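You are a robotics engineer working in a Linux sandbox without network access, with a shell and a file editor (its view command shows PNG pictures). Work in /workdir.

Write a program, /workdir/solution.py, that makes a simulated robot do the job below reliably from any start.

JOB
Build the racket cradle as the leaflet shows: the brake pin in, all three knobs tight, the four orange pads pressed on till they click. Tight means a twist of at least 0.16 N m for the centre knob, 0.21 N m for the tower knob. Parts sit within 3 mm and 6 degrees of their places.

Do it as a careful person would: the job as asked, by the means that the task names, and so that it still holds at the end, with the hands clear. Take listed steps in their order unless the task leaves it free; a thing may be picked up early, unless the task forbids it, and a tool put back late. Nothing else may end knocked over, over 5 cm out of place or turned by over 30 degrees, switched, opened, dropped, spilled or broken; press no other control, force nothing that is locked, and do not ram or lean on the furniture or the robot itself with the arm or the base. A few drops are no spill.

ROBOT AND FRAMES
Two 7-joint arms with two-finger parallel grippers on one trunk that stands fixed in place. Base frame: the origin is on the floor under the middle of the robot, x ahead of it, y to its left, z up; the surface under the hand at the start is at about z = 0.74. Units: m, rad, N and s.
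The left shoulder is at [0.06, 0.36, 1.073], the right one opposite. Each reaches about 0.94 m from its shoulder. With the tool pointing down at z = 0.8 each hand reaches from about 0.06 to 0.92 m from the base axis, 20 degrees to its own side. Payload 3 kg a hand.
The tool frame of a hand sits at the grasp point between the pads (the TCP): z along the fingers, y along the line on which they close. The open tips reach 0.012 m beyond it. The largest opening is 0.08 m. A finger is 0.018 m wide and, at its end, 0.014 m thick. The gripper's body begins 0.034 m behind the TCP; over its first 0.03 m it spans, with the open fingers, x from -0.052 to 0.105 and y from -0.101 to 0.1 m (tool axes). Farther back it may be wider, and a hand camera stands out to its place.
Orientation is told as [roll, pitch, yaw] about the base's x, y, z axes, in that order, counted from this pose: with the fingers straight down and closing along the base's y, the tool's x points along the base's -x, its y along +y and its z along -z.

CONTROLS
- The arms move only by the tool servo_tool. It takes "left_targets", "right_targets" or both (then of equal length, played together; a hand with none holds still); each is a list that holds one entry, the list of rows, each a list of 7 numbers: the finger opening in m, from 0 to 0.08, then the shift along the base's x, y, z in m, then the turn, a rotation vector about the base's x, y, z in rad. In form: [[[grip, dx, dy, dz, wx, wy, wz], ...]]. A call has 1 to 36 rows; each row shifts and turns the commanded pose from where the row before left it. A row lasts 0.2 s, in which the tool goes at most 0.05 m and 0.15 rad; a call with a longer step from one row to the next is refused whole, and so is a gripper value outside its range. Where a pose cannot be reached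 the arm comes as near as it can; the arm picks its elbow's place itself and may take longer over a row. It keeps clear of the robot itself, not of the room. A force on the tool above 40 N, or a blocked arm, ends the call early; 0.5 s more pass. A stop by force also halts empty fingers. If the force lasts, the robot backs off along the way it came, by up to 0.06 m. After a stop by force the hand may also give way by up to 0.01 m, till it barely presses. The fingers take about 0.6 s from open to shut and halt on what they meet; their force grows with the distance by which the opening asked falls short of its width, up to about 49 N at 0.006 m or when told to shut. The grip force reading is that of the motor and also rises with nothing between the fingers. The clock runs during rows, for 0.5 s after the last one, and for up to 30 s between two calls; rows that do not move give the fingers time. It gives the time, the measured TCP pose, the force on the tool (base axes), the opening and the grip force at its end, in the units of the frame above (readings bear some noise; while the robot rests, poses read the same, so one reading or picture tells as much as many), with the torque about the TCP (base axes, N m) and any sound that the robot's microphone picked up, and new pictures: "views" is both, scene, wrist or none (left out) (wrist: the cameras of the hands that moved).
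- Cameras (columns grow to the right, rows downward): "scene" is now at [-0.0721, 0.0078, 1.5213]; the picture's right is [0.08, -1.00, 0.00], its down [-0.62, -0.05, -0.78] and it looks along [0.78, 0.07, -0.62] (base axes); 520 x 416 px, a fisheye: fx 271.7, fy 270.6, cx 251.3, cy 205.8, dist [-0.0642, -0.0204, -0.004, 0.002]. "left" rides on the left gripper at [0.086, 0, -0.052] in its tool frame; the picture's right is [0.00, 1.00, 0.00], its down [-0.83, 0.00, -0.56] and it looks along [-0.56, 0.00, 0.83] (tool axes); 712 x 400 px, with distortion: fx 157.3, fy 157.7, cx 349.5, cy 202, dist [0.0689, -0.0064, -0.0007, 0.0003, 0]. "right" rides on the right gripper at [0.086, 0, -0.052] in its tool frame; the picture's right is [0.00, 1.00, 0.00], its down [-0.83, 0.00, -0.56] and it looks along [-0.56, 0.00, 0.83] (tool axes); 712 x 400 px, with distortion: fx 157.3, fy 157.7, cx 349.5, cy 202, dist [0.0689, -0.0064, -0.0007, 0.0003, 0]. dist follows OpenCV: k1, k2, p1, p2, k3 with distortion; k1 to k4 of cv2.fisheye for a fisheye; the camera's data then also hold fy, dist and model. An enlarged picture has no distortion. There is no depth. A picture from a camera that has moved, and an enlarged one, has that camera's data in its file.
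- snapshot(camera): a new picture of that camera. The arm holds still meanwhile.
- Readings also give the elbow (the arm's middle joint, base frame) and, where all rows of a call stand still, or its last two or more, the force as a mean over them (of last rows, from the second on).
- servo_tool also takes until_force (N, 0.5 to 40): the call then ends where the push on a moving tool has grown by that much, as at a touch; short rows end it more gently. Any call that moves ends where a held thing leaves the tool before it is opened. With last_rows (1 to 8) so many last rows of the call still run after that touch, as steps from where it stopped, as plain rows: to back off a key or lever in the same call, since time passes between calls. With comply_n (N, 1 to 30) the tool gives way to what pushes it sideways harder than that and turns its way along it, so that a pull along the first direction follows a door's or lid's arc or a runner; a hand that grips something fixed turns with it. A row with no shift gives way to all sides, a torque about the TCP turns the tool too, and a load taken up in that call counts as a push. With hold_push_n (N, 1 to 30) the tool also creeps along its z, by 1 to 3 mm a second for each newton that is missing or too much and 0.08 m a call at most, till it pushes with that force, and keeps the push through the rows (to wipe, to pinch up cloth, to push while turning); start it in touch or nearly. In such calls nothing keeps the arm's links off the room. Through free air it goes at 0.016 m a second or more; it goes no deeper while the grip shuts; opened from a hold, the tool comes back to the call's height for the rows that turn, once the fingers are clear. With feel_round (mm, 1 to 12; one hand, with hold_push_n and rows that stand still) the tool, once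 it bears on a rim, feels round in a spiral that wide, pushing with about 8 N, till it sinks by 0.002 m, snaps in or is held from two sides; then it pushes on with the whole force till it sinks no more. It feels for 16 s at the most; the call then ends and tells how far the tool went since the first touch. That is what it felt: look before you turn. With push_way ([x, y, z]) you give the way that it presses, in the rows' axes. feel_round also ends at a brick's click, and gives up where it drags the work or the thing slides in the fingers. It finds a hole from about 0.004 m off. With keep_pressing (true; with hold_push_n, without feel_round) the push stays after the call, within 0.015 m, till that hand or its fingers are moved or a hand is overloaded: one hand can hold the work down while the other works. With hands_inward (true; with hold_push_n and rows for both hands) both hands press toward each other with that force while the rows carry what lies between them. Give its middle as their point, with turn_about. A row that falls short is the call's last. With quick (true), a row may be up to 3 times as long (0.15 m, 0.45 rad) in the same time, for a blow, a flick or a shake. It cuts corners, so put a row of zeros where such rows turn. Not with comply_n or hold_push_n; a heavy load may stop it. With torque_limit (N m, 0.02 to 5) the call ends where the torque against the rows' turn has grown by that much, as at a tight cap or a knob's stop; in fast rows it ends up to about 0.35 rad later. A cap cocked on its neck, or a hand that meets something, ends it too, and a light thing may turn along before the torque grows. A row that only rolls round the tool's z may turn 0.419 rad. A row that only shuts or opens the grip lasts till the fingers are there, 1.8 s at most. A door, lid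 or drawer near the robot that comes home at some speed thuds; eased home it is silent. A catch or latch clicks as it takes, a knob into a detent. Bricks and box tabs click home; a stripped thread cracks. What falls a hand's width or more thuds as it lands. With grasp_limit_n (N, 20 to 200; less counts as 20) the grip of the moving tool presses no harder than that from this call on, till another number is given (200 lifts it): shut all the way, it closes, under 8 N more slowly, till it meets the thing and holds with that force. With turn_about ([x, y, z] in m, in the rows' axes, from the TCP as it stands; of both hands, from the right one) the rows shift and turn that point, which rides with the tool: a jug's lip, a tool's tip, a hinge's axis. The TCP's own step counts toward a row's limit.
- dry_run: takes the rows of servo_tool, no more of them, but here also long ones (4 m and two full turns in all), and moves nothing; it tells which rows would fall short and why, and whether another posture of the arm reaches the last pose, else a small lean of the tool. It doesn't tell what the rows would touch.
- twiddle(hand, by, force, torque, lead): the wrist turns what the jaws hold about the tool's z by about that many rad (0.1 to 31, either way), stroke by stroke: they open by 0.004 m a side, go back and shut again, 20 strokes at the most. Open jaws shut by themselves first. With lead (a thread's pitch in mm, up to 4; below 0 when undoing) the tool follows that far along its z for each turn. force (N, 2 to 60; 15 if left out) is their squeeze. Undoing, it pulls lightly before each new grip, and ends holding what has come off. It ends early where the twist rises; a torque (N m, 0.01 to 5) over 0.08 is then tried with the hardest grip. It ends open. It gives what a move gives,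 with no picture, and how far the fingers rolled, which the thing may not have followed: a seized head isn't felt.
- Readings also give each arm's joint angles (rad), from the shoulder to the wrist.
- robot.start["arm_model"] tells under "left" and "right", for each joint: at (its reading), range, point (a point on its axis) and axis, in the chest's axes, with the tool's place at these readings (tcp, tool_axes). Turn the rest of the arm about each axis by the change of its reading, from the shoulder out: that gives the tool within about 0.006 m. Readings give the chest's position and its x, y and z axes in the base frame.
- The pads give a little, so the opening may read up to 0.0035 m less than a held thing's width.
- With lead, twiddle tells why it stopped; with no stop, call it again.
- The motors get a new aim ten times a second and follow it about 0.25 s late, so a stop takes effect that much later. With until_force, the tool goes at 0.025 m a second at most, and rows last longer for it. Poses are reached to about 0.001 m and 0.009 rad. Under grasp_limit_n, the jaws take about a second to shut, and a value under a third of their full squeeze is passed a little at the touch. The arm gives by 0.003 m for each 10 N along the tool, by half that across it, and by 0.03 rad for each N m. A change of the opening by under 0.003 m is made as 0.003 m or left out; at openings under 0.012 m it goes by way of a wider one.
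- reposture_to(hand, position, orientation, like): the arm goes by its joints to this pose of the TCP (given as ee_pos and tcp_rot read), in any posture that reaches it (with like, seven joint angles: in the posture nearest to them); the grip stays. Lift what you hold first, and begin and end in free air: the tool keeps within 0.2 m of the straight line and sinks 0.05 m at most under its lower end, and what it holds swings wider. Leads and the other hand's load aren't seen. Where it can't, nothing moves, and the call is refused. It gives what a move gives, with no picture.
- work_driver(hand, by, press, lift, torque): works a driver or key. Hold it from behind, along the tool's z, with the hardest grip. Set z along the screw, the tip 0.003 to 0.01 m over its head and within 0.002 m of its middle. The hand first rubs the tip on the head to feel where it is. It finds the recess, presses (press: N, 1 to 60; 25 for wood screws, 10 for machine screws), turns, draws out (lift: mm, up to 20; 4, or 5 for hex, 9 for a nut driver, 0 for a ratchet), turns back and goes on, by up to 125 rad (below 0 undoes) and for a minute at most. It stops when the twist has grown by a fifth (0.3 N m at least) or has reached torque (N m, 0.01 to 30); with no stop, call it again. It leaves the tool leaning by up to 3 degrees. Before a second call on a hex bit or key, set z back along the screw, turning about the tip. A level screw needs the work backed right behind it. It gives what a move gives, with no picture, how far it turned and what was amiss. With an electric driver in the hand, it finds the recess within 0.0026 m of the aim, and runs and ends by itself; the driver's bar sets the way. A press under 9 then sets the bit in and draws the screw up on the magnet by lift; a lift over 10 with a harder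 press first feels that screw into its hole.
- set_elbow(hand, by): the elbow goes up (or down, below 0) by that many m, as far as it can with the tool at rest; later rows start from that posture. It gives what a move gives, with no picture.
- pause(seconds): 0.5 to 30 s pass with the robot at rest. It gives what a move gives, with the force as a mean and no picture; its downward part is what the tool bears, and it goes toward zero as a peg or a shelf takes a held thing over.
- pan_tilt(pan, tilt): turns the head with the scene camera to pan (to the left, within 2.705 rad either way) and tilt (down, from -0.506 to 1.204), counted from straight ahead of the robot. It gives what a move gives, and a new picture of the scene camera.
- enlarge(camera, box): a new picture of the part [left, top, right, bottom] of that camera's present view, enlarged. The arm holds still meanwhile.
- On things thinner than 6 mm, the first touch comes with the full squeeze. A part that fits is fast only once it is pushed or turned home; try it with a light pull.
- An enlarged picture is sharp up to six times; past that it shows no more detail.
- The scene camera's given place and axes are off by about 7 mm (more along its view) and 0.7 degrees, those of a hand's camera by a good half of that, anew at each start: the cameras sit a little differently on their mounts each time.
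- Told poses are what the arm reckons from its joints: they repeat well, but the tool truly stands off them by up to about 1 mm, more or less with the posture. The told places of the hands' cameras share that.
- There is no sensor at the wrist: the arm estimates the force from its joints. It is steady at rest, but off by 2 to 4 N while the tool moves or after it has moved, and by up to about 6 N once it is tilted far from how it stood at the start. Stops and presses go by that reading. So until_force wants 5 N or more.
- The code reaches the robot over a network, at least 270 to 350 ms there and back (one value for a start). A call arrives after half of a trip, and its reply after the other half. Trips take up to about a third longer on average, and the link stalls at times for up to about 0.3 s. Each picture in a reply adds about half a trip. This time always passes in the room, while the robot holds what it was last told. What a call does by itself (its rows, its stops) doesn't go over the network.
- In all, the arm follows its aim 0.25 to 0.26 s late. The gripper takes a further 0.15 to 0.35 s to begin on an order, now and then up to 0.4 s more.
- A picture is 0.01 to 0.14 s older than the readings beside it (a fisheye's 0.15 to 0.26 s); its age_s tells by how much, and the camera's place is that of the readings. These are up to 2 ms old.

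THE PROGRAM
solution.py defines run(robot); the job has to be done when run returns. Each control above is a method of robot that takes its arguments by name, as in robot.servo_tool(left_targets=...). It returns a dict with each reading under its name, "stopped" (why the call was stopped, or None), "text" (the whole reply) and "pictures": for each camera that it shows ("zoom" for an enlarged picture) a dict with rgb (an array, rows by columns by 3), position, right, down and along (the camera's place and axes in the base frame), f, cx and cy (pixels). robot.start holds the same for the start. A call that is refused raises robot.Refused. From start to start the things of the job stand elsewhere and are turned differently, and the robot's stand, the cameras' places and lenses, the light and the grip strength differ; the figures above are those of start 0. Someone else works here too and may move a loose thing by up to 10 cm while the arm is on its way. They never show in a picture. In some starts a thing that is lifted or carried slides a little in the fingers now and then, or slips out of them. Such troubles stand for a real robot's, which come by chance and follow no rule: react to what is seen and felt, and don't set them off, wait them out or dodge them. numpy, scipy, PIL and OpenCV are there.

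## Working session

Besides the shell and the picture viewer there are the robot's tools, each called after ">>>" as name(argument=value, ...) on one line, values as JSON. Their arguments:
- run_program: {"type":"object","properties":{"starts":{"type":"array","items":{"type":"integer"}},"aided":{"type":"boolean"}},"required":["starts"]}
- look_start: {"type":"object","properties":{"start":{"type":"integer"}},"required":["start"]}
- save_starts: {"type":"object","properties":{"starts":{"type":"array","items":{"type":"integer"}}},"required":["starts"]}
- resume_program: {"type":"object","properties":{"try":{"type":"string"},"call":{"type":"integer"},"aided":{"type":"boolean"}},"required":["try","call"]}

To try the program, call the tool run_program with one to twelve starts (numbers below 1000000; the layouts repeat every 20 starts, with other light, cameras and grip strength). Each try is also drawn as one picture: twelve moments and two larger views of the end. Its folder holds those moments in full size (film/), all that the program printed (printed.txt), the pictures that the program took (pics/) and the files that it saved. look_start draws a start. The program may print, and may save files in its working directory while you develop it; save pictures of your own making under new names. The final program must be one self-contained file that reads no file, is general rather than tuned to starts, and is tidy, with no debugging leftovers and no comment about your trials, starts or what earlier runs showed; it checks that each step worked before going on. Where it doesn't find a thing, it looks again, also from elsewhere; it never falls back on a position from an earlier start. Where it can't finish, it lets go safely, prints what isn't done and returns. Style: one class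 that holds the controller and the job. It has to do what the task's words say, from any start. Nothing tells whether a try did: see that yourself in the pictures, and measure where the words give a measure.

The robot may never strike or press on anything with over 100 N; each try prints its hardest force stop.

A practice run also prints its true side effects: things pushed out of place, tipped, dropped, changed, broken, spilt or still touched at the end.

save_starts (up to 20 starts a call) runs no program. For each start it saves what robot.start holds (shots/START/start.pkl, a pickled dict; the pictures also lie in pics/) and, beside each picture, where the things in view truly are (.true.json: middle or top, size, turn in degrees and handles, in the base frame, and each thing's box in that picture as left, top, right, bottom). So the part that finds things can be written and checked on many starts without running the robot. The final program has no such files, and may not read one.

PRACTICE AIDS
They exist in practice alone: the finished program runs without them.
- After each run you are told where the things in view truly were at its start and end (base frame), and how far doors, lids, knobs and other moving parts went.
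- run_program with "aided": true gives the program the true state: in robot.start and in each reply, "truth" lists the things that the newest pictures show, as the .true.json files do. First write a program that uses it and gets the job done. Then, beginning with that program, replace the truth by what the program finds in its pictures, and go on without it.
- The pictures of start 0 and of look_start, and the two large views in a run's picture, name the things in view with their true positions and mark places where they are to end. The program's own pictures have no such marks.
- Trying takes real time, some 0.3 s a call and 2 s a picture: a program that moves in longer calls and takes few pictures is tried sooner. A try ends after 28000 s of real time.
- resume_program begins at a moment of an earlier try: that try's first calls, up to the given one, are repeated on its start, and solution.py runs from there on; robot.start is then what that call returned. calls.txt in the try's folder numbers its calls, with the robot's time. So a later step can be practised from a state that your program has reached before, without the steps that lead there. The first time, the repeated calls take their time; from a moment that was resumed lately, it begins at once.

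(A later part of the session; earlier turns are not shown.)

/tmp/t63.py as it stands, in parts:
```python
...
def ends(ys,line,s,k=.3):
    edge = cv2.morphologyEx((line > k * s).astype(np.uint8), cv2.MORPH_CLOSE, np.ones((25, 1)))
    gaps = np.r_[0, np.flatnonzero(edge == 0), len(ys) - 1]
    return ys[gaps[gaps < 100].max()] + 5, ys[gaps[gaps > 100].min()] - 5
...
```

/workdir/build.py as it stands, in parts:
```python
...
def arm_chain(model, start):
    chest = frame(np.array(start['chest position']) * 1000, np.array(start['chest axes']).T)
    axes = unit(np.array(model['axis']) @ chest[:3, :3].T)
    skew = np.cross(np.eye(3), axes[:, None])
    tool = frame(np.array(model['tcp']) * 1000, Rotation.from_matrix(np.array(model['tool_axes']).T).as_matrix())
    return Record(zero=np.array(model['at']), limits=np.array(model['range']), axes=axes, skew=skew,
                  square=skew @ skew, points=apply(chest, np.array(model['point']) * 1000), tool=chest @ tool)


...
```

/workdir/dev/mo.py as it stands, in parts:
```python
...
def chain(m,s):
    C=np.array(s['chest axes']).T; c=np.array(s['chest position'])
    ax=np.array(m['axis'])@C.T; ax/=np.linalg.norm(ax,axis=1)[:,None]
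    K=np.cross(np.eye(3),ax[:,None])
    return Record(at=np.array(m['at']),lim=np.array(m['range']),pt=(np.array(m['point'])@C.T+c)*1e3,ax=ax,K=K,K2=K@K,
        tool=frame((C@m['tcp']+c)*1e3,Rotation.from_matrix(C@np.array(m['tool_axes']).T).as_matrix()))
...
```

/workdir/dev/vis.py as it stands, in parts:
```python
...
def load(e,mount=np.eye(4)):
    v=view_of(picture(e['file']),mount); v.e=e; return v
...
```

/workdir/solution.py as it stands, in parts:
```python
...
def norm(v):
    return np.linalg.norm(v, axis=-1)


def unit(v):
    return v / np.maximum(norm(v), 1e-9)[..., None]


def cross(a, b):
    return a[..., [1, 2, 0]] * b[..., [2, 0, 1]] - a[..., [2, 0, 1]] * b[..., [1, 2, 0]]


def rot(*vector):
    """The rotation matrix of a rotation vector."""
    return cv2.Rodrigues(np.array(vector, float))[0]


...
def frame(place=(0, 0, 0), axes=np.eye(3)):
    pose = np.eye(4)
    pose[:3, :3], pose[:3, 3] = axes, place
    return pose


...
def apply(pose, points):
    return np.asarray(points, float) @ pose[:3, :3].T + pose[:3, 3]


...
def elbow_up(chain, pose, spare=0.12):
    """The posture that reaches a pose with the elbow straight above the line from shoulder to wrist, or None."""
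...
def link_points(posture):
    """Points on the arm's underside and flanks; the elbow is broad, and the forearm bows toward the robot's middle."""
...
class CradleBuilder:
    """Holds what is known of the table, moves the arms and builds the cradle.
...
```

```bash
cd /workdir; grep -n "def insert" -A48 src/f_job.py; grep -n "def reaches" -A16 src/f_job.py; grep -n "def ground" -A12 src/f_job.py; grep -n "^FITS" -A14 src/*.py; grep -n "def fetch" -A45 src/f_job.py
```

```text
870:    def insert(self, hand, carrier, seat):
871-        """Lowers the held part onto its rod or into its hole and lets go; the seat is given in the carrier's frame."""
872-        fit = FITS[hand.held.kind]
873-
874-        def above(height):
875-            return carrier.pose @ frame(height * Z) @ seat @ inverse(hand.grasp)
876-
877-        def height():
878-            return self.tool(hand)[2, 3] - above(0)[2, 3]
879-
880-        for _ in range(4):
881-            self.aim_at(hand, carrier, apply(carrier.pose @ seat, np.zeros(3)) + fit.entry * UP, above(fit.entry + 25))
882-            self.travel(hand, above(fit.entry + 22))
883-            self.measure_grasp(hand)
884-            seated_hand = apply(above(0), hand_points(hand.room, hand.held_width))
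885-            end = max(fit.short - 1, 1 + overlap(self.ground(2), seated_hand))
886-            if end > fit.on or not self.reaches(hand, above(end), self.ground(2)):
887-                raise RuntimeError(f'the {hand.held.kind} has slid too far in the fingers')
888-            self.move(hand, above(fit.entry + 14), step=6)
889-            self.feel_down(hand, above(fit.entry + 5), step=3)
890-            if self.feel_down(hand, above(end), step=2) > 3:
891-                self.feel_down(hand, above(end), force=12, step=2)
892-            if height() > (fit.short + 3 if hand.held.kind in KNOBS else fit.on):
893-                self.play(hand, [self.tool(hand)] * 2, hold_push_n=8, feel_round=4, push_way=[0, 0, -1])
894-                self.ease(hand)
895-                if hand.held.kind in KNOBS:
896-                    self.measure_grasp(hand)
897-                if max(fit.on, end + 3) < height() < fit.entry - 3:
898-                    self.feel_down(hand, shifted(self.tool(hand), (end - height()) * UP), force=10, step=2)
899-            on = height() < fit.on + 1 and norm((self.tool(hand) - above(0))[:2, 3]) < 6
900-            if on or not self.draw_up(hand, fit.entry + 12 - height()):
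901-                part = self.let_go(hand, 20 if is_round(hand.held.kind) else 35)
902-                part.carrier, part.seat = carrier, seat
903-                return part
904-            if hand.held.kind == 'pin':
905-                self.find_cradle()
906-                if abs(self.askew(*self.of('bar'))) > 0.04:
907-                    raise RuntimeError('the bar has swung out of line')
908-        raise RuntimeError(f'the {hand.held.kind} does not go on')
909-
910-    def aim_at(self, hand, carrier, point, hover):
911-        """Measures the carrier with the hand as it will stand over the point, but drawn aside so that the point shows.
912-
913-        Where the held part hides the carrier, its last measurement has to do.
914-        """
915-        ground, points = self.ground(10), self.outline_points(hand)
916-        back, aside = unit(cross(hover[:3, 1], UP)), unit(hover[:3, 1] * (1, 1, 0))
917-        screens = [Record(shape=hand_shape(self.width(hand)), pose=np.eye(4)), copied(hand.held, pose=hand.grasp)]
918-        options = []
152:    def reaches(self, hand, tool, ground):
153-        """Tells whether the arm has room for a pose, and has not already failed to get to one like it."""
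154-        posture = not any(alike(tool, pose) for pose in hand.barred) and elbow_up(hand.chain, tool)
155-        return bool(posture) and self.has_room(hand, posture, ground)
156-
157-    def outline_points(self, hand):
158-        if hand.held:
159-            return np.vstack([hand_points(self.width(hand)), apply(hand.grasp, hand.held.shape.skin)])
160-        return hand_points(self.width(hand), hand.opening)
161-
162-    def legs(self, hand, stops, ground):
163-        """The postures from stop to stop, or None.
164-
165-        The first and the last leg are straight; those between go by the joints where the elbow would drift outward.
166-        """
167-        legs, joints = [], self.joints(hand)
168-        for index, (start, stop) in enumerate(zip([self.tool(hand), *stops], stops)):
136:    def ground(self, margin, heights=None):
137-        """The heights that a hand has to stay above."""
138-        return widened(height_map(self.things) if heights is None else heights, margin)
139-
140-    def has_room(self, hand, posture, ground):
141-        """Tells whether the arm keeps off the things, the wall, the lamp, both shoulders and the other hand's home."""
142-        links = link_points(posture)
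143-        points = np.vstack([links, apply(posture.tool, HAND_CORNERS)])
144-        (x, y, z), corner = points.T, self.bounds.diagonal()
145-        taken = (y > corner[1] - 20) | (norm(points[:, :2] - corner - LAMP) < 60)
146-        for other in self.hands:
147-            taken |= (norm((points - other.chain.points[1])[:, :2]) < (105 if other is hand else 140)) & (z < 1150)
148-        taken |= (z > 1085) & ((x < self.right.home[0, 3] + 150) & (y < -450) if hand is self.left
src/e_reach.py:209:FITS = {kind: Record(entry=entry, on=on, short=short, slack=slack) for kind, (entry, on, short, slack) in {
src/e_reach.py-210-    'ring': (39, 14, 0, 3), 'bar': (30, 6, 0, 1), 'pin': (39, 19, 0, 15), 'centre knob': (18, 12, 6, 3),
src/e_reach.py-211-    'block': (89, 25, 0, 14), 'arm': (39, 15, 0, 4), 'support': (29, 8.5, 0, 6), 'tower knob': (17, 12.5, 7, 3),
src/e_reach.py-212-    'pad': (15.5, 8, 3, 3)}.items()}
src/e_reach.py-213-# Where the fingertips press a part home, and how wide they stand open to straddle its rods.
src/e_reach.py-214-PRESSES = {'ring': ((0, 0, 9), 25), 'bar': ((0, 0, 12), 25), 'pin': ((0, 0, 57), 0), 'block': ((0, 0, 50), 21),
src/e_reach.py-215-           'arm': ((-11, 0, 10), 22), 'support': ((-11, 0, 12), 18), 'pad': ((0, 0, 27), 0)}
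src/e_reach.py-216-# These overhang the block, and may tip forward on their rods until the tower knob clamps them.
src/e_reach.py-217-TIPPING = ('arm', 'support')
src/e_reach.py-218-KNOBS = ('centre knob', 'tower knob')
src/e_reach.py-219-SOFT = ('pad',)
src/e_reach.py-220-
src/e_reach.py-221-
src/e_reach.py-222-def is_round(kind):
src/e_reach.py-223-    return HOLDS[kind][0][1] is None
1053:    def fetch(self, kind, carrier, seat):
1054-        """Gets a part of the kind into a hand, held so that it can go to its seat."""
1055-        slack, short = FITS[kind].slack, FITS[kind].short
1056-        for _ in range(16):
1057-            seats = shifted(carrier.pose @ seat, short * UP) @ likenesses(kind)
1058-            self.search(kind)
1059-            stuck = [part for part in self.sure(kind) if norm(centre(part) - seats[0, :3, 3]) < part.shape.radius + 25]
1060-            parts = stuck or self.sure(kind)
1061-            plans = [self.plan(part, seats, slack) for part in parts]
1062-            index = min(range(len(parts)), key=lambda i: plans[i].cost if plans[i] else BLOCKED + lean(parts[i].pose))
1063-            hand = plans[index].hand if plans[index] else self.hand_near(centre(parts[index]))
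1064-            part = self.inspect(hand, parts[index])
1065-            if plan := part and self.plan(part, seats, slack):
1066-                self.take(part, plan)
1067-                return plan
1068-            if part:
1069-                self.rearrange(part, seats)
1070-            elif stuck:
1071-                raise RuntimeError(f'the {kind} has moved on its seat')
1072-        raise LookupError(f'the {kind} could not be brought to hand')
1073-
1074-    def rearrange(self, part, seats):
1075-        """Brings a part that can't go straight to its seat to a better place, or puts a neighbour out of its way."""
1076-        def onward(there):
1077-            cost = 2 * self.cost_of(there, seats, self.without(part))
1078-            return min(cost, 12) if lean(there.pose) < lean(part.pose) - 0.8 else cost
1079-
1080-        if plan := self.stopover(part, onward):
1081-            self.put_down(part, plan)
1082-        elif plan := part.kind == 'bar' and self.haul(part, seats):
1083-            self.drag(part, plan)
1084-        elif not (any(self.put_aside(thing, centre(part)) for thing in (*self.hindrances(part), part))
1085-                  or self.coax(part)):
1086-            raise RuntimeError(f'no way is found to take the {part.kind}')
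1087-
1088-    def put_aside(self, part, shunned):
1089-        """Moves a loose part away from a point, to where it can be taken later; tells whether there was a way to."""
1090-        plan = self.stopover(part, self.access, shunned)
1091-        if plan:
1092-            part = self.inspect(plan.hand, part)
1093-            plan = part and self.stopover(part, self.access, shunned)
1094-        if plan:
1095-            self.put_down(part, plan)
1096-        return bool(plan)
1097-
1098-    def clear_site(self):
```

```bash
cd /workdir; python - <<'E'
import cv2, numpy as np, glob, json
tiles=[]
for s in (254,255,256,257,258,259,261,262,263):
    im=cv2.imread(f'runs/051_start{s}/film.png')
    f=cv2.imread(sorted(glob.glob(f'runs/051_start{s}/film/*.png'))[-1])
    hsv=cv2.cvtColor(f,cv2.COLOR_BGR2HSV)
    m=((hsv[...,0]>100)&(hsv[...,0]<120)&(hsv[...,1]>130)&(hsv[...,2]>70)).astype(np.uint8)
    m=cv2.morphologyEx(m,cv2.MORPH_OPEN,np.ones((2,2)))
    ys,xs=np.nonzero(m); cx,cy=int(np.median(xs)),int(np.median(ys))
    r=int(f.shape[1]*0.17)
    c=f[max(0,cy-int(r*.75)):cy+int(r*.75),max(0,cx-r):cx+r]
    c=cv2.resize(c,(520,390),interpolation=cv2.INTER_CUBIC); cv2.putText(c,str(s),(5,25),0,0.8,(255,255,255),2); tiles.append(c)
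print(f.shape)
cv2.imwrite('/tmp/ends.png',np.vstack([np.hstack(tiles[i:i+3]) for i in (0,3,6)]))
t=[]
for p in sorted(glob.glob('runs/051_start260/pics/4[0-4]*_zoom.png')):
    j=json.load(open(p[:-3]+'json')); print(p[-12:], np.round(j['position'],3), np.round(j['along'],2))
    c=cv2.resize(cv2.imread(p),(480,360)); cv2.putText(c,p[-12:-9],(5,25),0,0.8,(255,255,255),2); t.append(c)
t=t[:9]
while len(t)<9: t.append(np.zeros_like(t[0]))
cv2.imwrite('/tmp/f260.png',np.vstack([np.hstack(t[i:i+3]) for i in (0,3,6)]))
E
```

```text
(400, 640, 3)
401_zoom.png [0.469 0.46  0.956] [-0.   -0.56 -0.83]
404_zoom.png [0.44  0.377 0.957] [ 0.28  0.49 -0.83]
407_zoom.png [0.477 0.374 0.908] [ 0.    0.05 -1.  ]
412_zoom.png [0.478 0.374 0.854] [-0.01  0.05 -1.  ]
417_zoom.png [0.3   0.218 1.035] [-0.02 -0.04 -1.  ]
420_zoom.png [0.308 0.247 1.017] [-0.01 -0.05 -1.  ]
431_zoom.png [0.396 0.152 1.038] [ 0.08  0.28 -0.96]
434_zoom.png [0.412 0.431 0.957] [ 0.56 -0.   -0.83]
437_zoom.png [0.499 0.408 0.956] [ 0.14  0.26 -0.96]
440_zoom.png [0.476 0.373 0.908] [ 0.    0.05 -1.  ]
445_zoom.png [0.477 0.374 0.854] [-0.01  0.04 -1.  ]
```

View /tmp/ends.png

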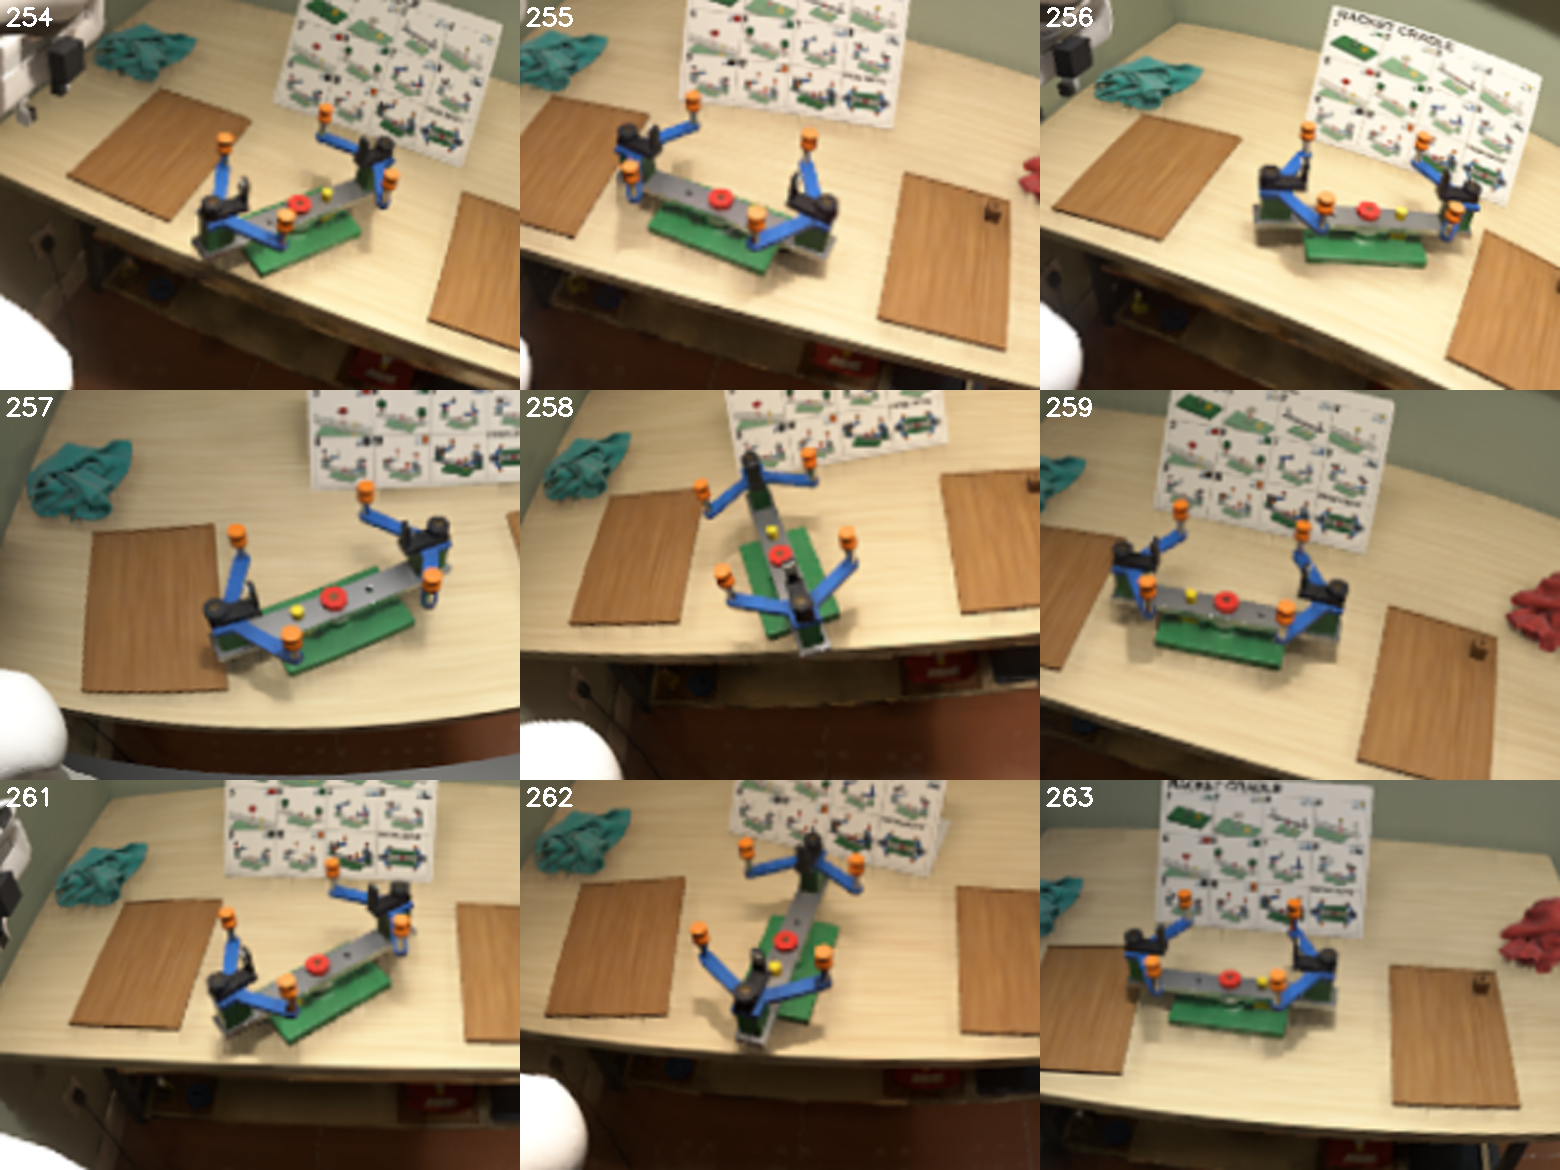

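View /tmp/f260.png

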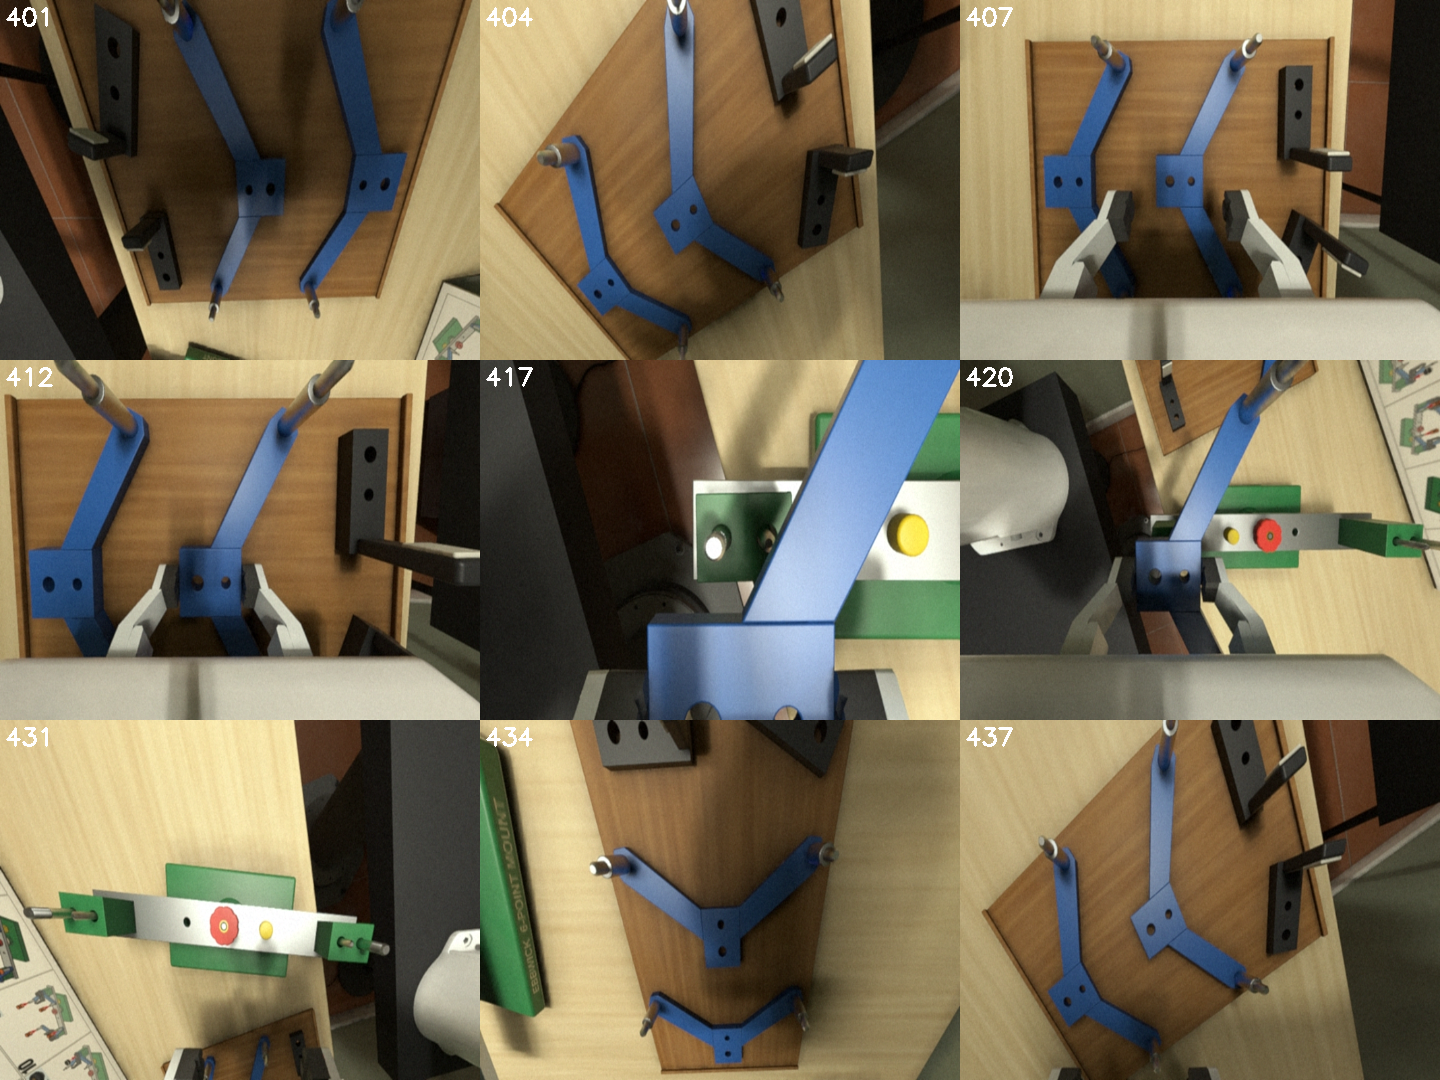

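```bash
cd /workdir; export OMP_NUM_THREADS=1 OPENBLAS_NUM_THREADS=1; sed -n '140,156p' src/f_job.py; grep -n "def elbow_up" -A22 src/*.py | cut -c1-170; grep -n "def __init__" -A28 src/f_job.py | cut -c1-150; grep -n "def measure_grasp" -A22 src/f_job.py | cut -c1-150; ls shots | head -30 | tr '\n' ' '; cat runs/051_start260/pics/420_zoom.json
```

```text
    def has_room(self, hand, posture, ground):
        """Tells whether the arm keeps off the things, the wall, the lamp, both shoulders and the other hand's home."""
        links = link_points(posture)
        points = np.vstack([links, apply(posture.tool, HAND_CORNERS)])
        (x, y, z), corner = points.T, self.bounds.diagonal()
        taken = (y > corner[1] - 20) | (norm(points[:, :2] - corner - LAMP) < 60)
        for other in self.hands:
            taken |= (norm((points - other.chain.points[1])[:, :2]) < (105 if other is hand else 140)) & (z < 1150)
        taken |= (z > 1085) & ((x < self.right.home[0, 3] + 150) & (y < -450) if hand is self.left
                               else (x < self.left.home[0, 3] + 120) & (y > 365))
        return not taken.any() and overlap(ground, links) < 3

    def reaches(self, hand, tool, ground):
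        """Tells whether the arm has room for a pose, and has not already failed to get to one like it."""
        posture = not any(alike(tool, pose) for pose in hand.barred) and elbow_up(hand.chain, tool)
        return bool(posture) and self.has_room(hand, posture, ground)

src/e_reach.py:51:def elbow_up(chain, pose, spare=0.12):
src/e_reach.py-52-    """The posture that reaches a pose with the elbow straight above the line from shoulder to wrist, or None."""
src/e_reach.py-53-    way = pose[:3, 3] - 207 * pose[:3, 2] - chain.points[1]
src/e_reach.py-54-    bearing, middle = np.arctan2(way[1], way[0]), chain.limits[6].mean()
src/e_reach.py-55-    roll = (np.arctan2(-pose[0, 1], pose[1, 1]) - bearing) * np.sign(chain.axes[6, 2])
src/e_reach.py-56-    roll = (roll - middle + np.pi) % (2 * np.pi) - np.pi + middle
src/e_reach.py-57-    guess = np.array([bearing * np.sign(chain.axes[0, 2]), 0.2, 0, 2, 0, 1, roll])
src/e_reach.py-58-    return solve(chain, guess, pose, spare, np.arange(7) != 2)
src/e_reach.py-59-
src/e_reach.py-60-
src/e_reach.py-61-def follow(chain, joints, poses):
src/e_reach.py-62-    """The postures in which the arm goes through the poses by itself, or None if it can't."""
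src/e_reach.py-63-    postures = []
src/e_reach.py-64-    for pose in poses:
src/e_reach.py-65-        postures.append(solve(chain, postures[-1].joints if postures else joints, pose, 0.02))
src/e_reach.py-66-        if not postures[-1]:
src/e_reach.py-67-            return None
src/e_reach.py-68-    return postures
src/e_reach.py-69-
src/e_reach.py-70-
src/e_reach.py-71-def poses_between(start, end, step=48.0, turn=0.145):
src/e_reach.py-72-    shift, spin = (end - start)[:3, 3], rotvec(end[:3, :3] @ start[:3, :3].T)
src/e_reach.py-73-    count = max(1, int(np.ceil(max(norm(shift) / step, norm(spin) / turn))))
21:    def __init__(self, robot):
22-        self.robot = robot
23-        self.readings = dict(robot.start)
24-        self.things = []
25-        self.bounds = np.array([(150, -900), (FAR, 900)])
26-        self.left, self.right = self.hands = [self.new_hand(name) for name in HOMES]
27-        self.busy = None
28-        self.base = None
29-        self.cradle = []
30-        self.last_seen = {kind: [] for kind in PARTS}
31-        self.blanks = {kind: [] for kind in PARTS}
32-        self.clicks = 0
33-        self.doubts = []
34-
35-    def new_hand(self, name):
36-        start = self.robot.start
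37-        hand = Record(name=name, chain=arm_chain(start['arm_model'][name], start), opening=80.0, held=None, grasp=None,
38-                      held_width=0.0, bias=np.zeros(3), source=None, room=80.0, mount=np.eye(4), tint=TABLE_TINT,
39-                      home=HOMES[name], barred=[])
40-        picture = start['pictures'][name]
41-        axes = Rotation.from_matrix(np.transpose([picture['right'], picture['down'], picture['along']])).as_matrix()
42-        hand.camera = inverse(self.tool(hand)) @ frame(np.array(picture['position']) * 1000, axes)
43-        hand.lens = Record(f=picture['f'], axis=np.array([picture['cx'], picture['cy']]), bend=picture['dist'][:2],
44-                           size=np.array(picture['rgb'].shape[1::-1]))
45-        return hand
46-
47-    # Readings and plain moves
48-
49-    def call(self, control, **arguments):
788:    def measure_grasp(self, hand, doubt=(0.3, 0.7, 4)):
789-        """Finds how the part sits in the fingers; doubt tells how far it may have moved: level, sideways and down.
790-
791-        The picture is sure of the part's direction, but hardly of its distance: that follows mostly from the doubts.
792-        """
793-        part = hand.held
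794-        middle = apply(self.tool(hand) @ hand.grasp, part.shape.middle)
795-        view = self.picture(hand, middle, min(part.shape.radius + 8, 110))
796-        view.screens, tool = view.screens[:1], self.tool(hand)
797-        pose = fit_held(view, copied(part, pose=tool @ shifted(hand.grasp, hand.bias)), tool, self.things)
798-        if pose is not None:
799-            seen, down = inverse(tool) @ pose, downward(tool[:3, 1]) @ tool[:3, :3]
800-            way = unit(apply(seen, part.shape.middle) - hand.camera[:3, 3])
801-            axes = np.array([cross(Y, down), Y, down]) / np.array(doubt)[:, None]
802-            slope, miss = axes @ way, axes @ (seen @ inverse(hand.grasp))[:3, 3]
803-            hand.bias = way * np.clip((slope @ miss + 0.1 * way @ hand.bias) / (slope @ slope + 0.1), -5, 5)
804-            hand.grasp = shifted(seen, -hand.bias)
805-
806-    def put_down(self, part, plan):
807-        """Takes the part to a place on the table."""
808-        hand = plan.hand
809-        self.take(part, plan)
810-        self.travel(hand, shifted(plan.seat @ inverse(hand.grasp), 30 * UP))
0 1 10 11 12 13 14 15 16 17 18 19 2 3 4 5 6 7 8 9 {"position": [0.3083, 0.2473, 1.0168], "right": [0.9403, -0.3403, 0.0048], "down": [-0.3402, -0.9389, 0.0516], "along": [-0.013, -0.0502, -0.9987], "f": 203.6, "cx": 311.6, "cy": 161.4, "age_s": 0.02}
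```

```bash
cd /workdir; export OMP_NUM_THREADS=1 OPENBLAS_NUM_THREADS=1; timeout 120 python - <<'E'
import pickle, numpy as np, json
import solution as S
class R: start=pickle.load(open('shots/0/start.pkl','rb'))
b=S.CradleBuilder(R); h=b.left
j=json.load(open('runs/051_start260/pics/420_zoom.json'))
print('shoulder',h.chain.points[1], 'limits',np.round(h.chain.limits,2).tolist())
cam=np.array(j['position'])*1000
for yaw in (-20,160):
  for tilt in (0,):
    Rm=S.rot(0,0,np.radians(yaw))@np.diag([-1.,1,-1])
    for name,Rm in (('a',Rm),('b',S.rot(0,0,np.radians(yaw+90))@np.diag([-1.,1,-1]))):
        tcp=cam-Rm@np.array([86,0,-52.])
        if np.linalg.norm(tcp[:2]-(289,205))>60 and np.linalg.norm(tcp[:2]-(296,203))>60: print('skip',yaw,name,tcp.round()); continue
        print(yaw,name,'tcp',tcp.round())
E
sed -n '1,3p' /dev/null; python - <<'E'
import json,numpy as np,glob
for n in ('407','412','417','420'):
    j=json.load(open(f'/workdir/runs/051_start260/pics/{n}_zoom.json')); print(n,j['position'],j['right'])
E
grep -n "^HOLDS" -A14 src/*.py | cut -c1-170
```

```text
shoulder [  60.   359.9 1072.9] limits [[-2.86, 2.86], [-1.73, 1.73], [-2.86, 2.86], [0.1, 3.04], [-2.86, 2.86], [-0.58, 3.12], [-3.65, 2.08]]
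skip -20 a [389. 218. 965.]
skip -20 b [338. 328. 965.]
skip 160 a [227. 277. 965.]
160 b tcp [279. 166. 965.]
407 [0.4767, 0.3736, 0.9081] [-0.9995, -0.0293, -0.0041]
412 [0.4775, 0.3741, 0.8535] [-0.9995, -0.0291, 0.0045]
417 [0.3002, 0.2184, 1.0351] [0.9432, -0.3322, -0.003]
420 [0.3083, 0.2473, 1.0168] [0.9403, -0.3403, 0.0048]
src/e_reach.py:189:HOLDS = {'ring': [((0, 0, 4.5), None, 46)],
src/e_reach.py-190-         'bar': [((0, 0, 6), Y, 45), ((-25, 0, 6), Y, 45), ((25, 0, 6), Y, 45)],
src/e_reach.py-191-         'pin': [((0, 0, z), None, 18) for z in (49, 53, 44)] + [((0, 0, z), None, 8) for z in (24, 16)],
src/e_reach.py-192-         'centre knob': [((0, 0, 12), None, 38)],
src/e_reach.py-193-         'tower knob': [((0, 0, 12), None, 32)],
src/e_reach.py-194-         'block': [((0, 0, z), axis, width) for z in (47, 25, 3) for axis, width in ((Y, 32), (X, 46))]
src/e_reach.py-195-         + [((0, 0, 25), Z, 50)],
src/e_reach.py-196-         'arm': [((-10, 0, 5), X, 48), ((3, 0, 5), Y, 40)],
src/e_reach.py-197-         'support': [((-10, 0, 6), Y, 26), ((0, 0, 6), Y, 26), ((-50, 0, 42), Y, 17), ((-20.5, 0, 6), X, 69),
src/e_reach.py-198-                     ((-20.5, 0, 12), X, 69), ((-11, 0, 6), Z, 12)],
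src/e_reach.py-199-         'pad': [((0, 0, 16), None, 24), ((0, 0, 20), None, 24)]}
src/e_reach.py-200-# Further holds that only serve to move a part about on the table.
src/e_reach.py-201-SPARE_HOLDS = {'pin': [((0, 0, 28.5), Z, 57), ((0, 0, 8), None, 8)], 'pad': [((0, 0, 13.5), Z, 27)],
src/e_reach.py-202-               'arm': [((10, 0, 4), Y, 40)] + [((-66.4, side * 88.5, 28), None, 12) for side in (-1, 1)],
src/e_reach.py-203-               'ring': [((0, 0, 4.5), Z, 9)], 'centre knob': [((0, 0, 9), Z, 18)], 'tower knob': [((0, 0, 9), Z, 18)]}
```

```bash
cd /workdir; export OMP_NUM_THREADS=1 OPENBLAS_NUM_THREADS=1; timeout 200 python - <<'E'
import pickle, numpy as np, json
import solution as S
from scipy.spatial.transform import Rotation as Ro
class R: start=pickle.load(open('shots/0/start.pkl','rb'))
b=S.CradleBuilder(R); h=b.left
j=json.load(open('runs/051_start260/pics/420_zoom.json')); cam=np.array(j['position'])*1000
y=S.unit(np.array([0.9403,-0.3403,0])); z=np.array([0,0,-1.]); R0=np.c_[np.cross(y,z),y,z]
for deg in (20,25,30,35,40,-25,-35):
    Rm=R0@Ro.from_rotvec([0,np.radians(deg),0]).as_matrix()
    tcp=cam-Rm@np.array([86,0,-52.]); print(deg,'hover tcp',tcp.round())
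    if np.linalg.norm(tcp[:2]-(296,203))>20: continue
    for dz in (0,-40,-62):
      for dx in (-2,0,2):
        T=S.frame(tcp+(dx,0,dz),Rm); p=S.elbow_up(h.chain,T); q=p or S.elbow_up(h.chain,T,0.0)
        if q:
            pts=np.vstack([S.link_points(q),S.apply(q.tool,S.HAND_CORNERS)]); low=pts[pts[:,2]<1150]
            print('   dz',dz,'dx',dx,'posture',bool(p),'to own shoulder %.1f (needs 105)'%S.norm((low-h.chain.points[1])[:,:2]).min(),'least joint spare %.3f (needs 0.12)'%np.minimum(q.joints-h.chain.limits[:,0],h.chain.limits[:,1]-q.joints).min(), np.round(q.joints,2))
        else: print('   dz',dz,dx,'no posture')
E
```

```text
20 hover tcp [287. 188. 939.]
   dz 0 dx -2 posture False to own shoulder 118.7 (needs 105) least joint spare 0.089 (needs 0.12) [ 0.8  -0.53  0.    2.95 -0.4   0.92 -0.84]
   dz 0 dx 0 posture False to own shoulder 119.8 (needs 105) least joint spare 0.093 (needs 0.12) [ 0.8  -0.52  0.    2.94 -0.4   0.92 -0.84]
   dz 0 dx 2 posture False to own shoulder 121.0 (needs 105) least joint spare 0.096 (needs 0.12) [ 0.79 -0.51  0.    2.94 -0.4   0.91 -0.85]
   dz -40 dx -2 posture False to own shoulder 108.3 (needs 105) least joint spare 0.064 (needs 0.12) [ 0.78 -0.39  0.    2.97 -0.47  0.77 -0.77]
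   dz -40 dx 0 posture False to own shoulder 109.3 (needs 105) least joint spare 0.068 (needs 0.12) [ 0.77 -0.39  0.    2.97 -0.47  0.77 -0.77]
   dz -40 dx 2 posture False to own shoulder 110.4 (needs 105) least joint spare 0.072 (needs 0.12) [ 0.77 -0.38  0.    2.96 -0.47  0.76 -0.77]
   dz -62 dx -2 posture False to own shoulder 97.0 (needs 105) least joint spare 0.061 (needs 0.12) [ 0.76 -0.3   0.    2.98 -0.52  0.68 -0.71]
   dz -62 dx 0 posture False to own shoulder 98.2 (needs 105) least joint spare 0.065 (needs 0.12) [ 0.76 -0.3   0.    2.97 -0.52  0.68 -0.72]
   dz -62 dx 2 posture False to own shoulder 99.4 (needs 105) least joint spare 0.069 (needs 0.12) [ 0.75 -0.29  0.    2.97 -0.53  0.68 -0.72]
25 hover tcp [289. 195. 933.]
   dz 0 dx -2 posture False to own shoulder 121.7 (needs 105) least joint spare 0.105 (needs 0.12) [ 0.82 -0.48  0.    2.93 -0.48  0.96 -0.76]
   dz 0 dx 0 posture False to own shoulder 122.8 (needs 105) least joint spare 0.109 (needs 0.12) [ 0.82 -0.48  0.    2.93 -0.48  0.96 -0.77]
   dz 0 dx 2 posture False to own shoulder 123.9 (needs 105) least joint spare 0.113 (needs 0.12) [ 0.81 -0.47  0.    2.92 -0.48  0.95 -0.77]
   dz -40 dx -2 posture False to own shoulder 110.1 (needs 105) least joint spare 0.086 (needs 0.12) [ 0.8  -0.34  0.    2.95 -0.55  0.81 -0.68]
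   dz -40 dx 0 posture False to own shoulder 111.3 (needs 105) least joint spare 0.090 (needs 0.12) [ 0.79 -0.34  0.    2.95 -0.55  0.81 -0.68]
   dz -40 dx 2 posture False to own shoulder 112.4 (needs 105) least joint spare 0.094 (needs 0.12) [ 0.79 -0.33  0.    2.94 -0.56  0.81 -0.69]
   dz -62 dx -2 posture False to own shoulder 104.3 (needs 105) least joint spare 0.086 (needs 0.12) [ 0.78 -0.26  0.    2.95 -0.61  0.74 -0.62]
   dz -62 dx 0 posture False to own shoulder 105.5 (needs 105) least joint spare 0.090 (needs 0.12) [ 0.77 -0.25  0.    2.95 -0.61  0.73 -0.63]
   dz -62 dx 2 posture False to own shoulder 106.7 (needs 105) least joint spare 0.094 (needs 0.12) [ 0.77 -0.25  0.    2.94 -0.62  0.73 -0.63]
30 hover tcp [292. 202. 929.]
   dz 0 dx -2 posture True to own shoulder 125.1 (needs 105) least joint spare 0.122 (needs 0.12) [ 0.84 -0.44  0.    2.92 -0.55  1.   -0.7 ]
   dz 0 dx 0 posture True to own shoulder 126.2 (needs 105) least joint spare 0.125 (needs 0.12) [ 0.84 -0.43  0.    2.91 -0.55  1.   -0.7 ]
   dz 0 dx 2 posture True to own shoulder 127.3 (needs 105) least joint spare 0.129 (needs 0.12) [ 0.83 -0.43  0.    2.91 -0.55  1.   -0.7 ]
   dz -40 dx -2 posture False to own shoulder 115.5 (needs 105) least joint spare 0.109 (needs 0.12) [ 0.82 -0.3   0.    2.93 -0.63  0.87 -0.61]
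   dz -40 dx 0 posture False to own shoulder 116.4 (needs 105) least joint spare 0.113 (needs 0.12) [ 0.81 -0.29  0.    2.92 -0.63  0.87 -0.61]
   dz -40 dx 2 posture False to own shoulder 117.4 (needs 105) least joint spare 0.117 (needs 0.12) [ 0.81 -0.29  0.    2.92 -0.63  0.86 -0.61]
   dz -62 dx -2 posture False to own shoulder 113.0 (needs 105) least joint spare 0.113 (needs 0.12) [ 0.8  -0.21  0.    2.92 -0.68  0.8  -0.55]
   dz -62 dx 0 posture False to own shoulder 114.1 (needs 105) least joint spare 0.117 (needs 0.12) [ 0.79 -0.2   0.    2.92 -0.68  0.8  -0.55]
   dz -62 dx 2 posture True to own shoulder 115.2 (needs 105) least joint spare 0.121 (needs 0.12) [ 0.79 -0.2   0.    2.92 -0.69  0.8  -0.55]
35 hover tcp [294. 209. 925.]
   dz 0 dx -2 posture True to own shoulder 129.4 (needs 105) least joint spare 0.139 (needs 0.12) [ 0.86 -0.39  0.    2.9  -0.61  1.05 -0.63]
   dz 0 dx 0 posture True to own shoulder 130.4 (needs 105) least joint spare 0.143 (needs 0.12) [ 0.86 -0.38  0.    2.89 -0.61  1.05 -0.63]
   dz 0 dx 2 posture True to own shoulder 131.5 (needs 105) least joint spare 0.146 (needs 0.12) [ 0.85 -0.38  0.    2.89 -0.62  1.05 -0.64]
   dz -40 dx -2 posture True to own shoulder 112.4 (needs 105) least joint spare 0.132 (needs 0.12) [ 0.84 -0.25  0.    2.91 -0.69  0.93 -0.54]
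   dz -40 dx 0 posture True to own shoulder 113.5 (needs 105) least joint spare 0.136 (needs 0.12) [ 0.83 -0.24  0.    2.9  -0.69  0.92 -0.54]
   dz -40 dx 2 posture True to own shoulder 114.6 (needs 105) least joint spare 0.139 (needs 0.12) [ 0.83 -0.24  0.    2.9  -0.69  0.92 -0.54]
   dz -62 dx -2 posture True to own shoulder 109.0 (needs 105) least joint spare 0.139 (needs 0.12) [ 0.82 -0.16  0.    2.9  -0.74  0.86 -0.48]
   dz -62 dx 0 posture True to own shoulder 110.0 (needs 105) least joint spare 0.143 (needs 0.12) [ 0.82 -0.16  0.    2.89 -0.74  0.86 -0.48]
   dz -62 dx 2 posture True to own shoulder 111.1 (needs 105) least joint spare 0.146 (needs 0.12) [ 0.81 -0.15  0.    2.89 -0.74  0.86 -0.48]
40 hover tcp [297. 217. 922.]
   dz 0 dx -2 posture True to own shoulder 134.1 (needs 105) least joint spare 0.157 (needs 0.12) [ 0.88 -0.34  0.    2.88 -0.67  1.11 -0.57]
   dz 0 dx 0 posture True to own shoulder 135.0 (needs 105) least joint spare 0.160 (needs 0.12) [ 0.88 -0.33  0.    2.88 -0.67  1.1  -0.58]
   dz 0 dx 2 posture True to own shoulder 136.0 (needs 105) least joint spare 0.164 (needs 0.12) [ 0.87 -0.33  0.    2.87 -0.67  1.1  -0.58]
   dz -40 dx -2 posture True to own shoulder 121.4 (needs 105) least joint spare 0.155 (needs 0.12) [ 0.86 -0.2   0.    2.88 -0.74  0.99 -0.48]
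   dz -40 dx 0 posture True to own shoulder 122.4 (needs 105) least joint spare 0.159 (needs 0.12) [ 0.85 -0.19  0.    2.88 -0.74  0.99 -0.48]
   dz -40 dx 2 posture True to own shoulder 123.5 (needs 105) least joint spare 0.163 (needs 0.12) [ 0.85 -0.19  0.    2.87 -0.74  0.99 -0.48]
   dz -62 dx -2 posture True to own shoulder 118.0 (needs 105) least joint spare 0.164 (needs 0.12) [ 0.84 -0.11  0.    2.87 -0.78  0.93 -0.42]
   dz -62 dx 0 posture True to own shoulder 119.0 (needs 105) least joint spare 0.167 (needs 0.12) [ 0.84 -0.11  0.    2.87 -0.79  0.93 -0.42]
   dz -62 dx 2 posture True to own shoulder 120.0 (needs 105) least joint spare 0.171 (needs 0.12) [ 0.83 -0.1   0.    2.87 -0.79  0.93 -0.42]
-25 hover tcp [ 274.  153. 1006.]
-35 hover tcp [ 274.  153. 1024.]
```

```bash
cd /workdir; cmp solution.py runs/051_start260/solution.py && echo "solution.py is the tested build"; grep -n -i -E "open\(|pickle|truth|imwrite|start ?[0-9]|trial|debug" solution.py | head
```

```text
solution.py is the tested build
807:    trials = [(0.04 * bool(sink) + 0.07 * bool(turn), sink, turn)
810:    for handicap, sink, turn in sorted(trials):
811:        trial = copied(part, pose=shifted(turned(part.pose, turn * line, pivot), sink * down))
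813:        refine([view], trial, doubt, reaches_for(view, trial, 2.2 if handicap else 1.5), things, tool[:3, :3], pivot)
814:        found, expected = edge_support(view, trial, things, max(1.2, 0.3 / pixel_size(view, centre(trial))))
817:            best, best_score = trial.pose, score
1459:                trials = [copied(thing), copied(thing)]
1460:                slide(view, trials[1], 10, others)
1461:                for trial in trials:
1462:                    refine([view], trial, [4, 4, 0.4, 0.003, 0.003, 0.1], reaches_for(view, trial, 2.5), others)
```

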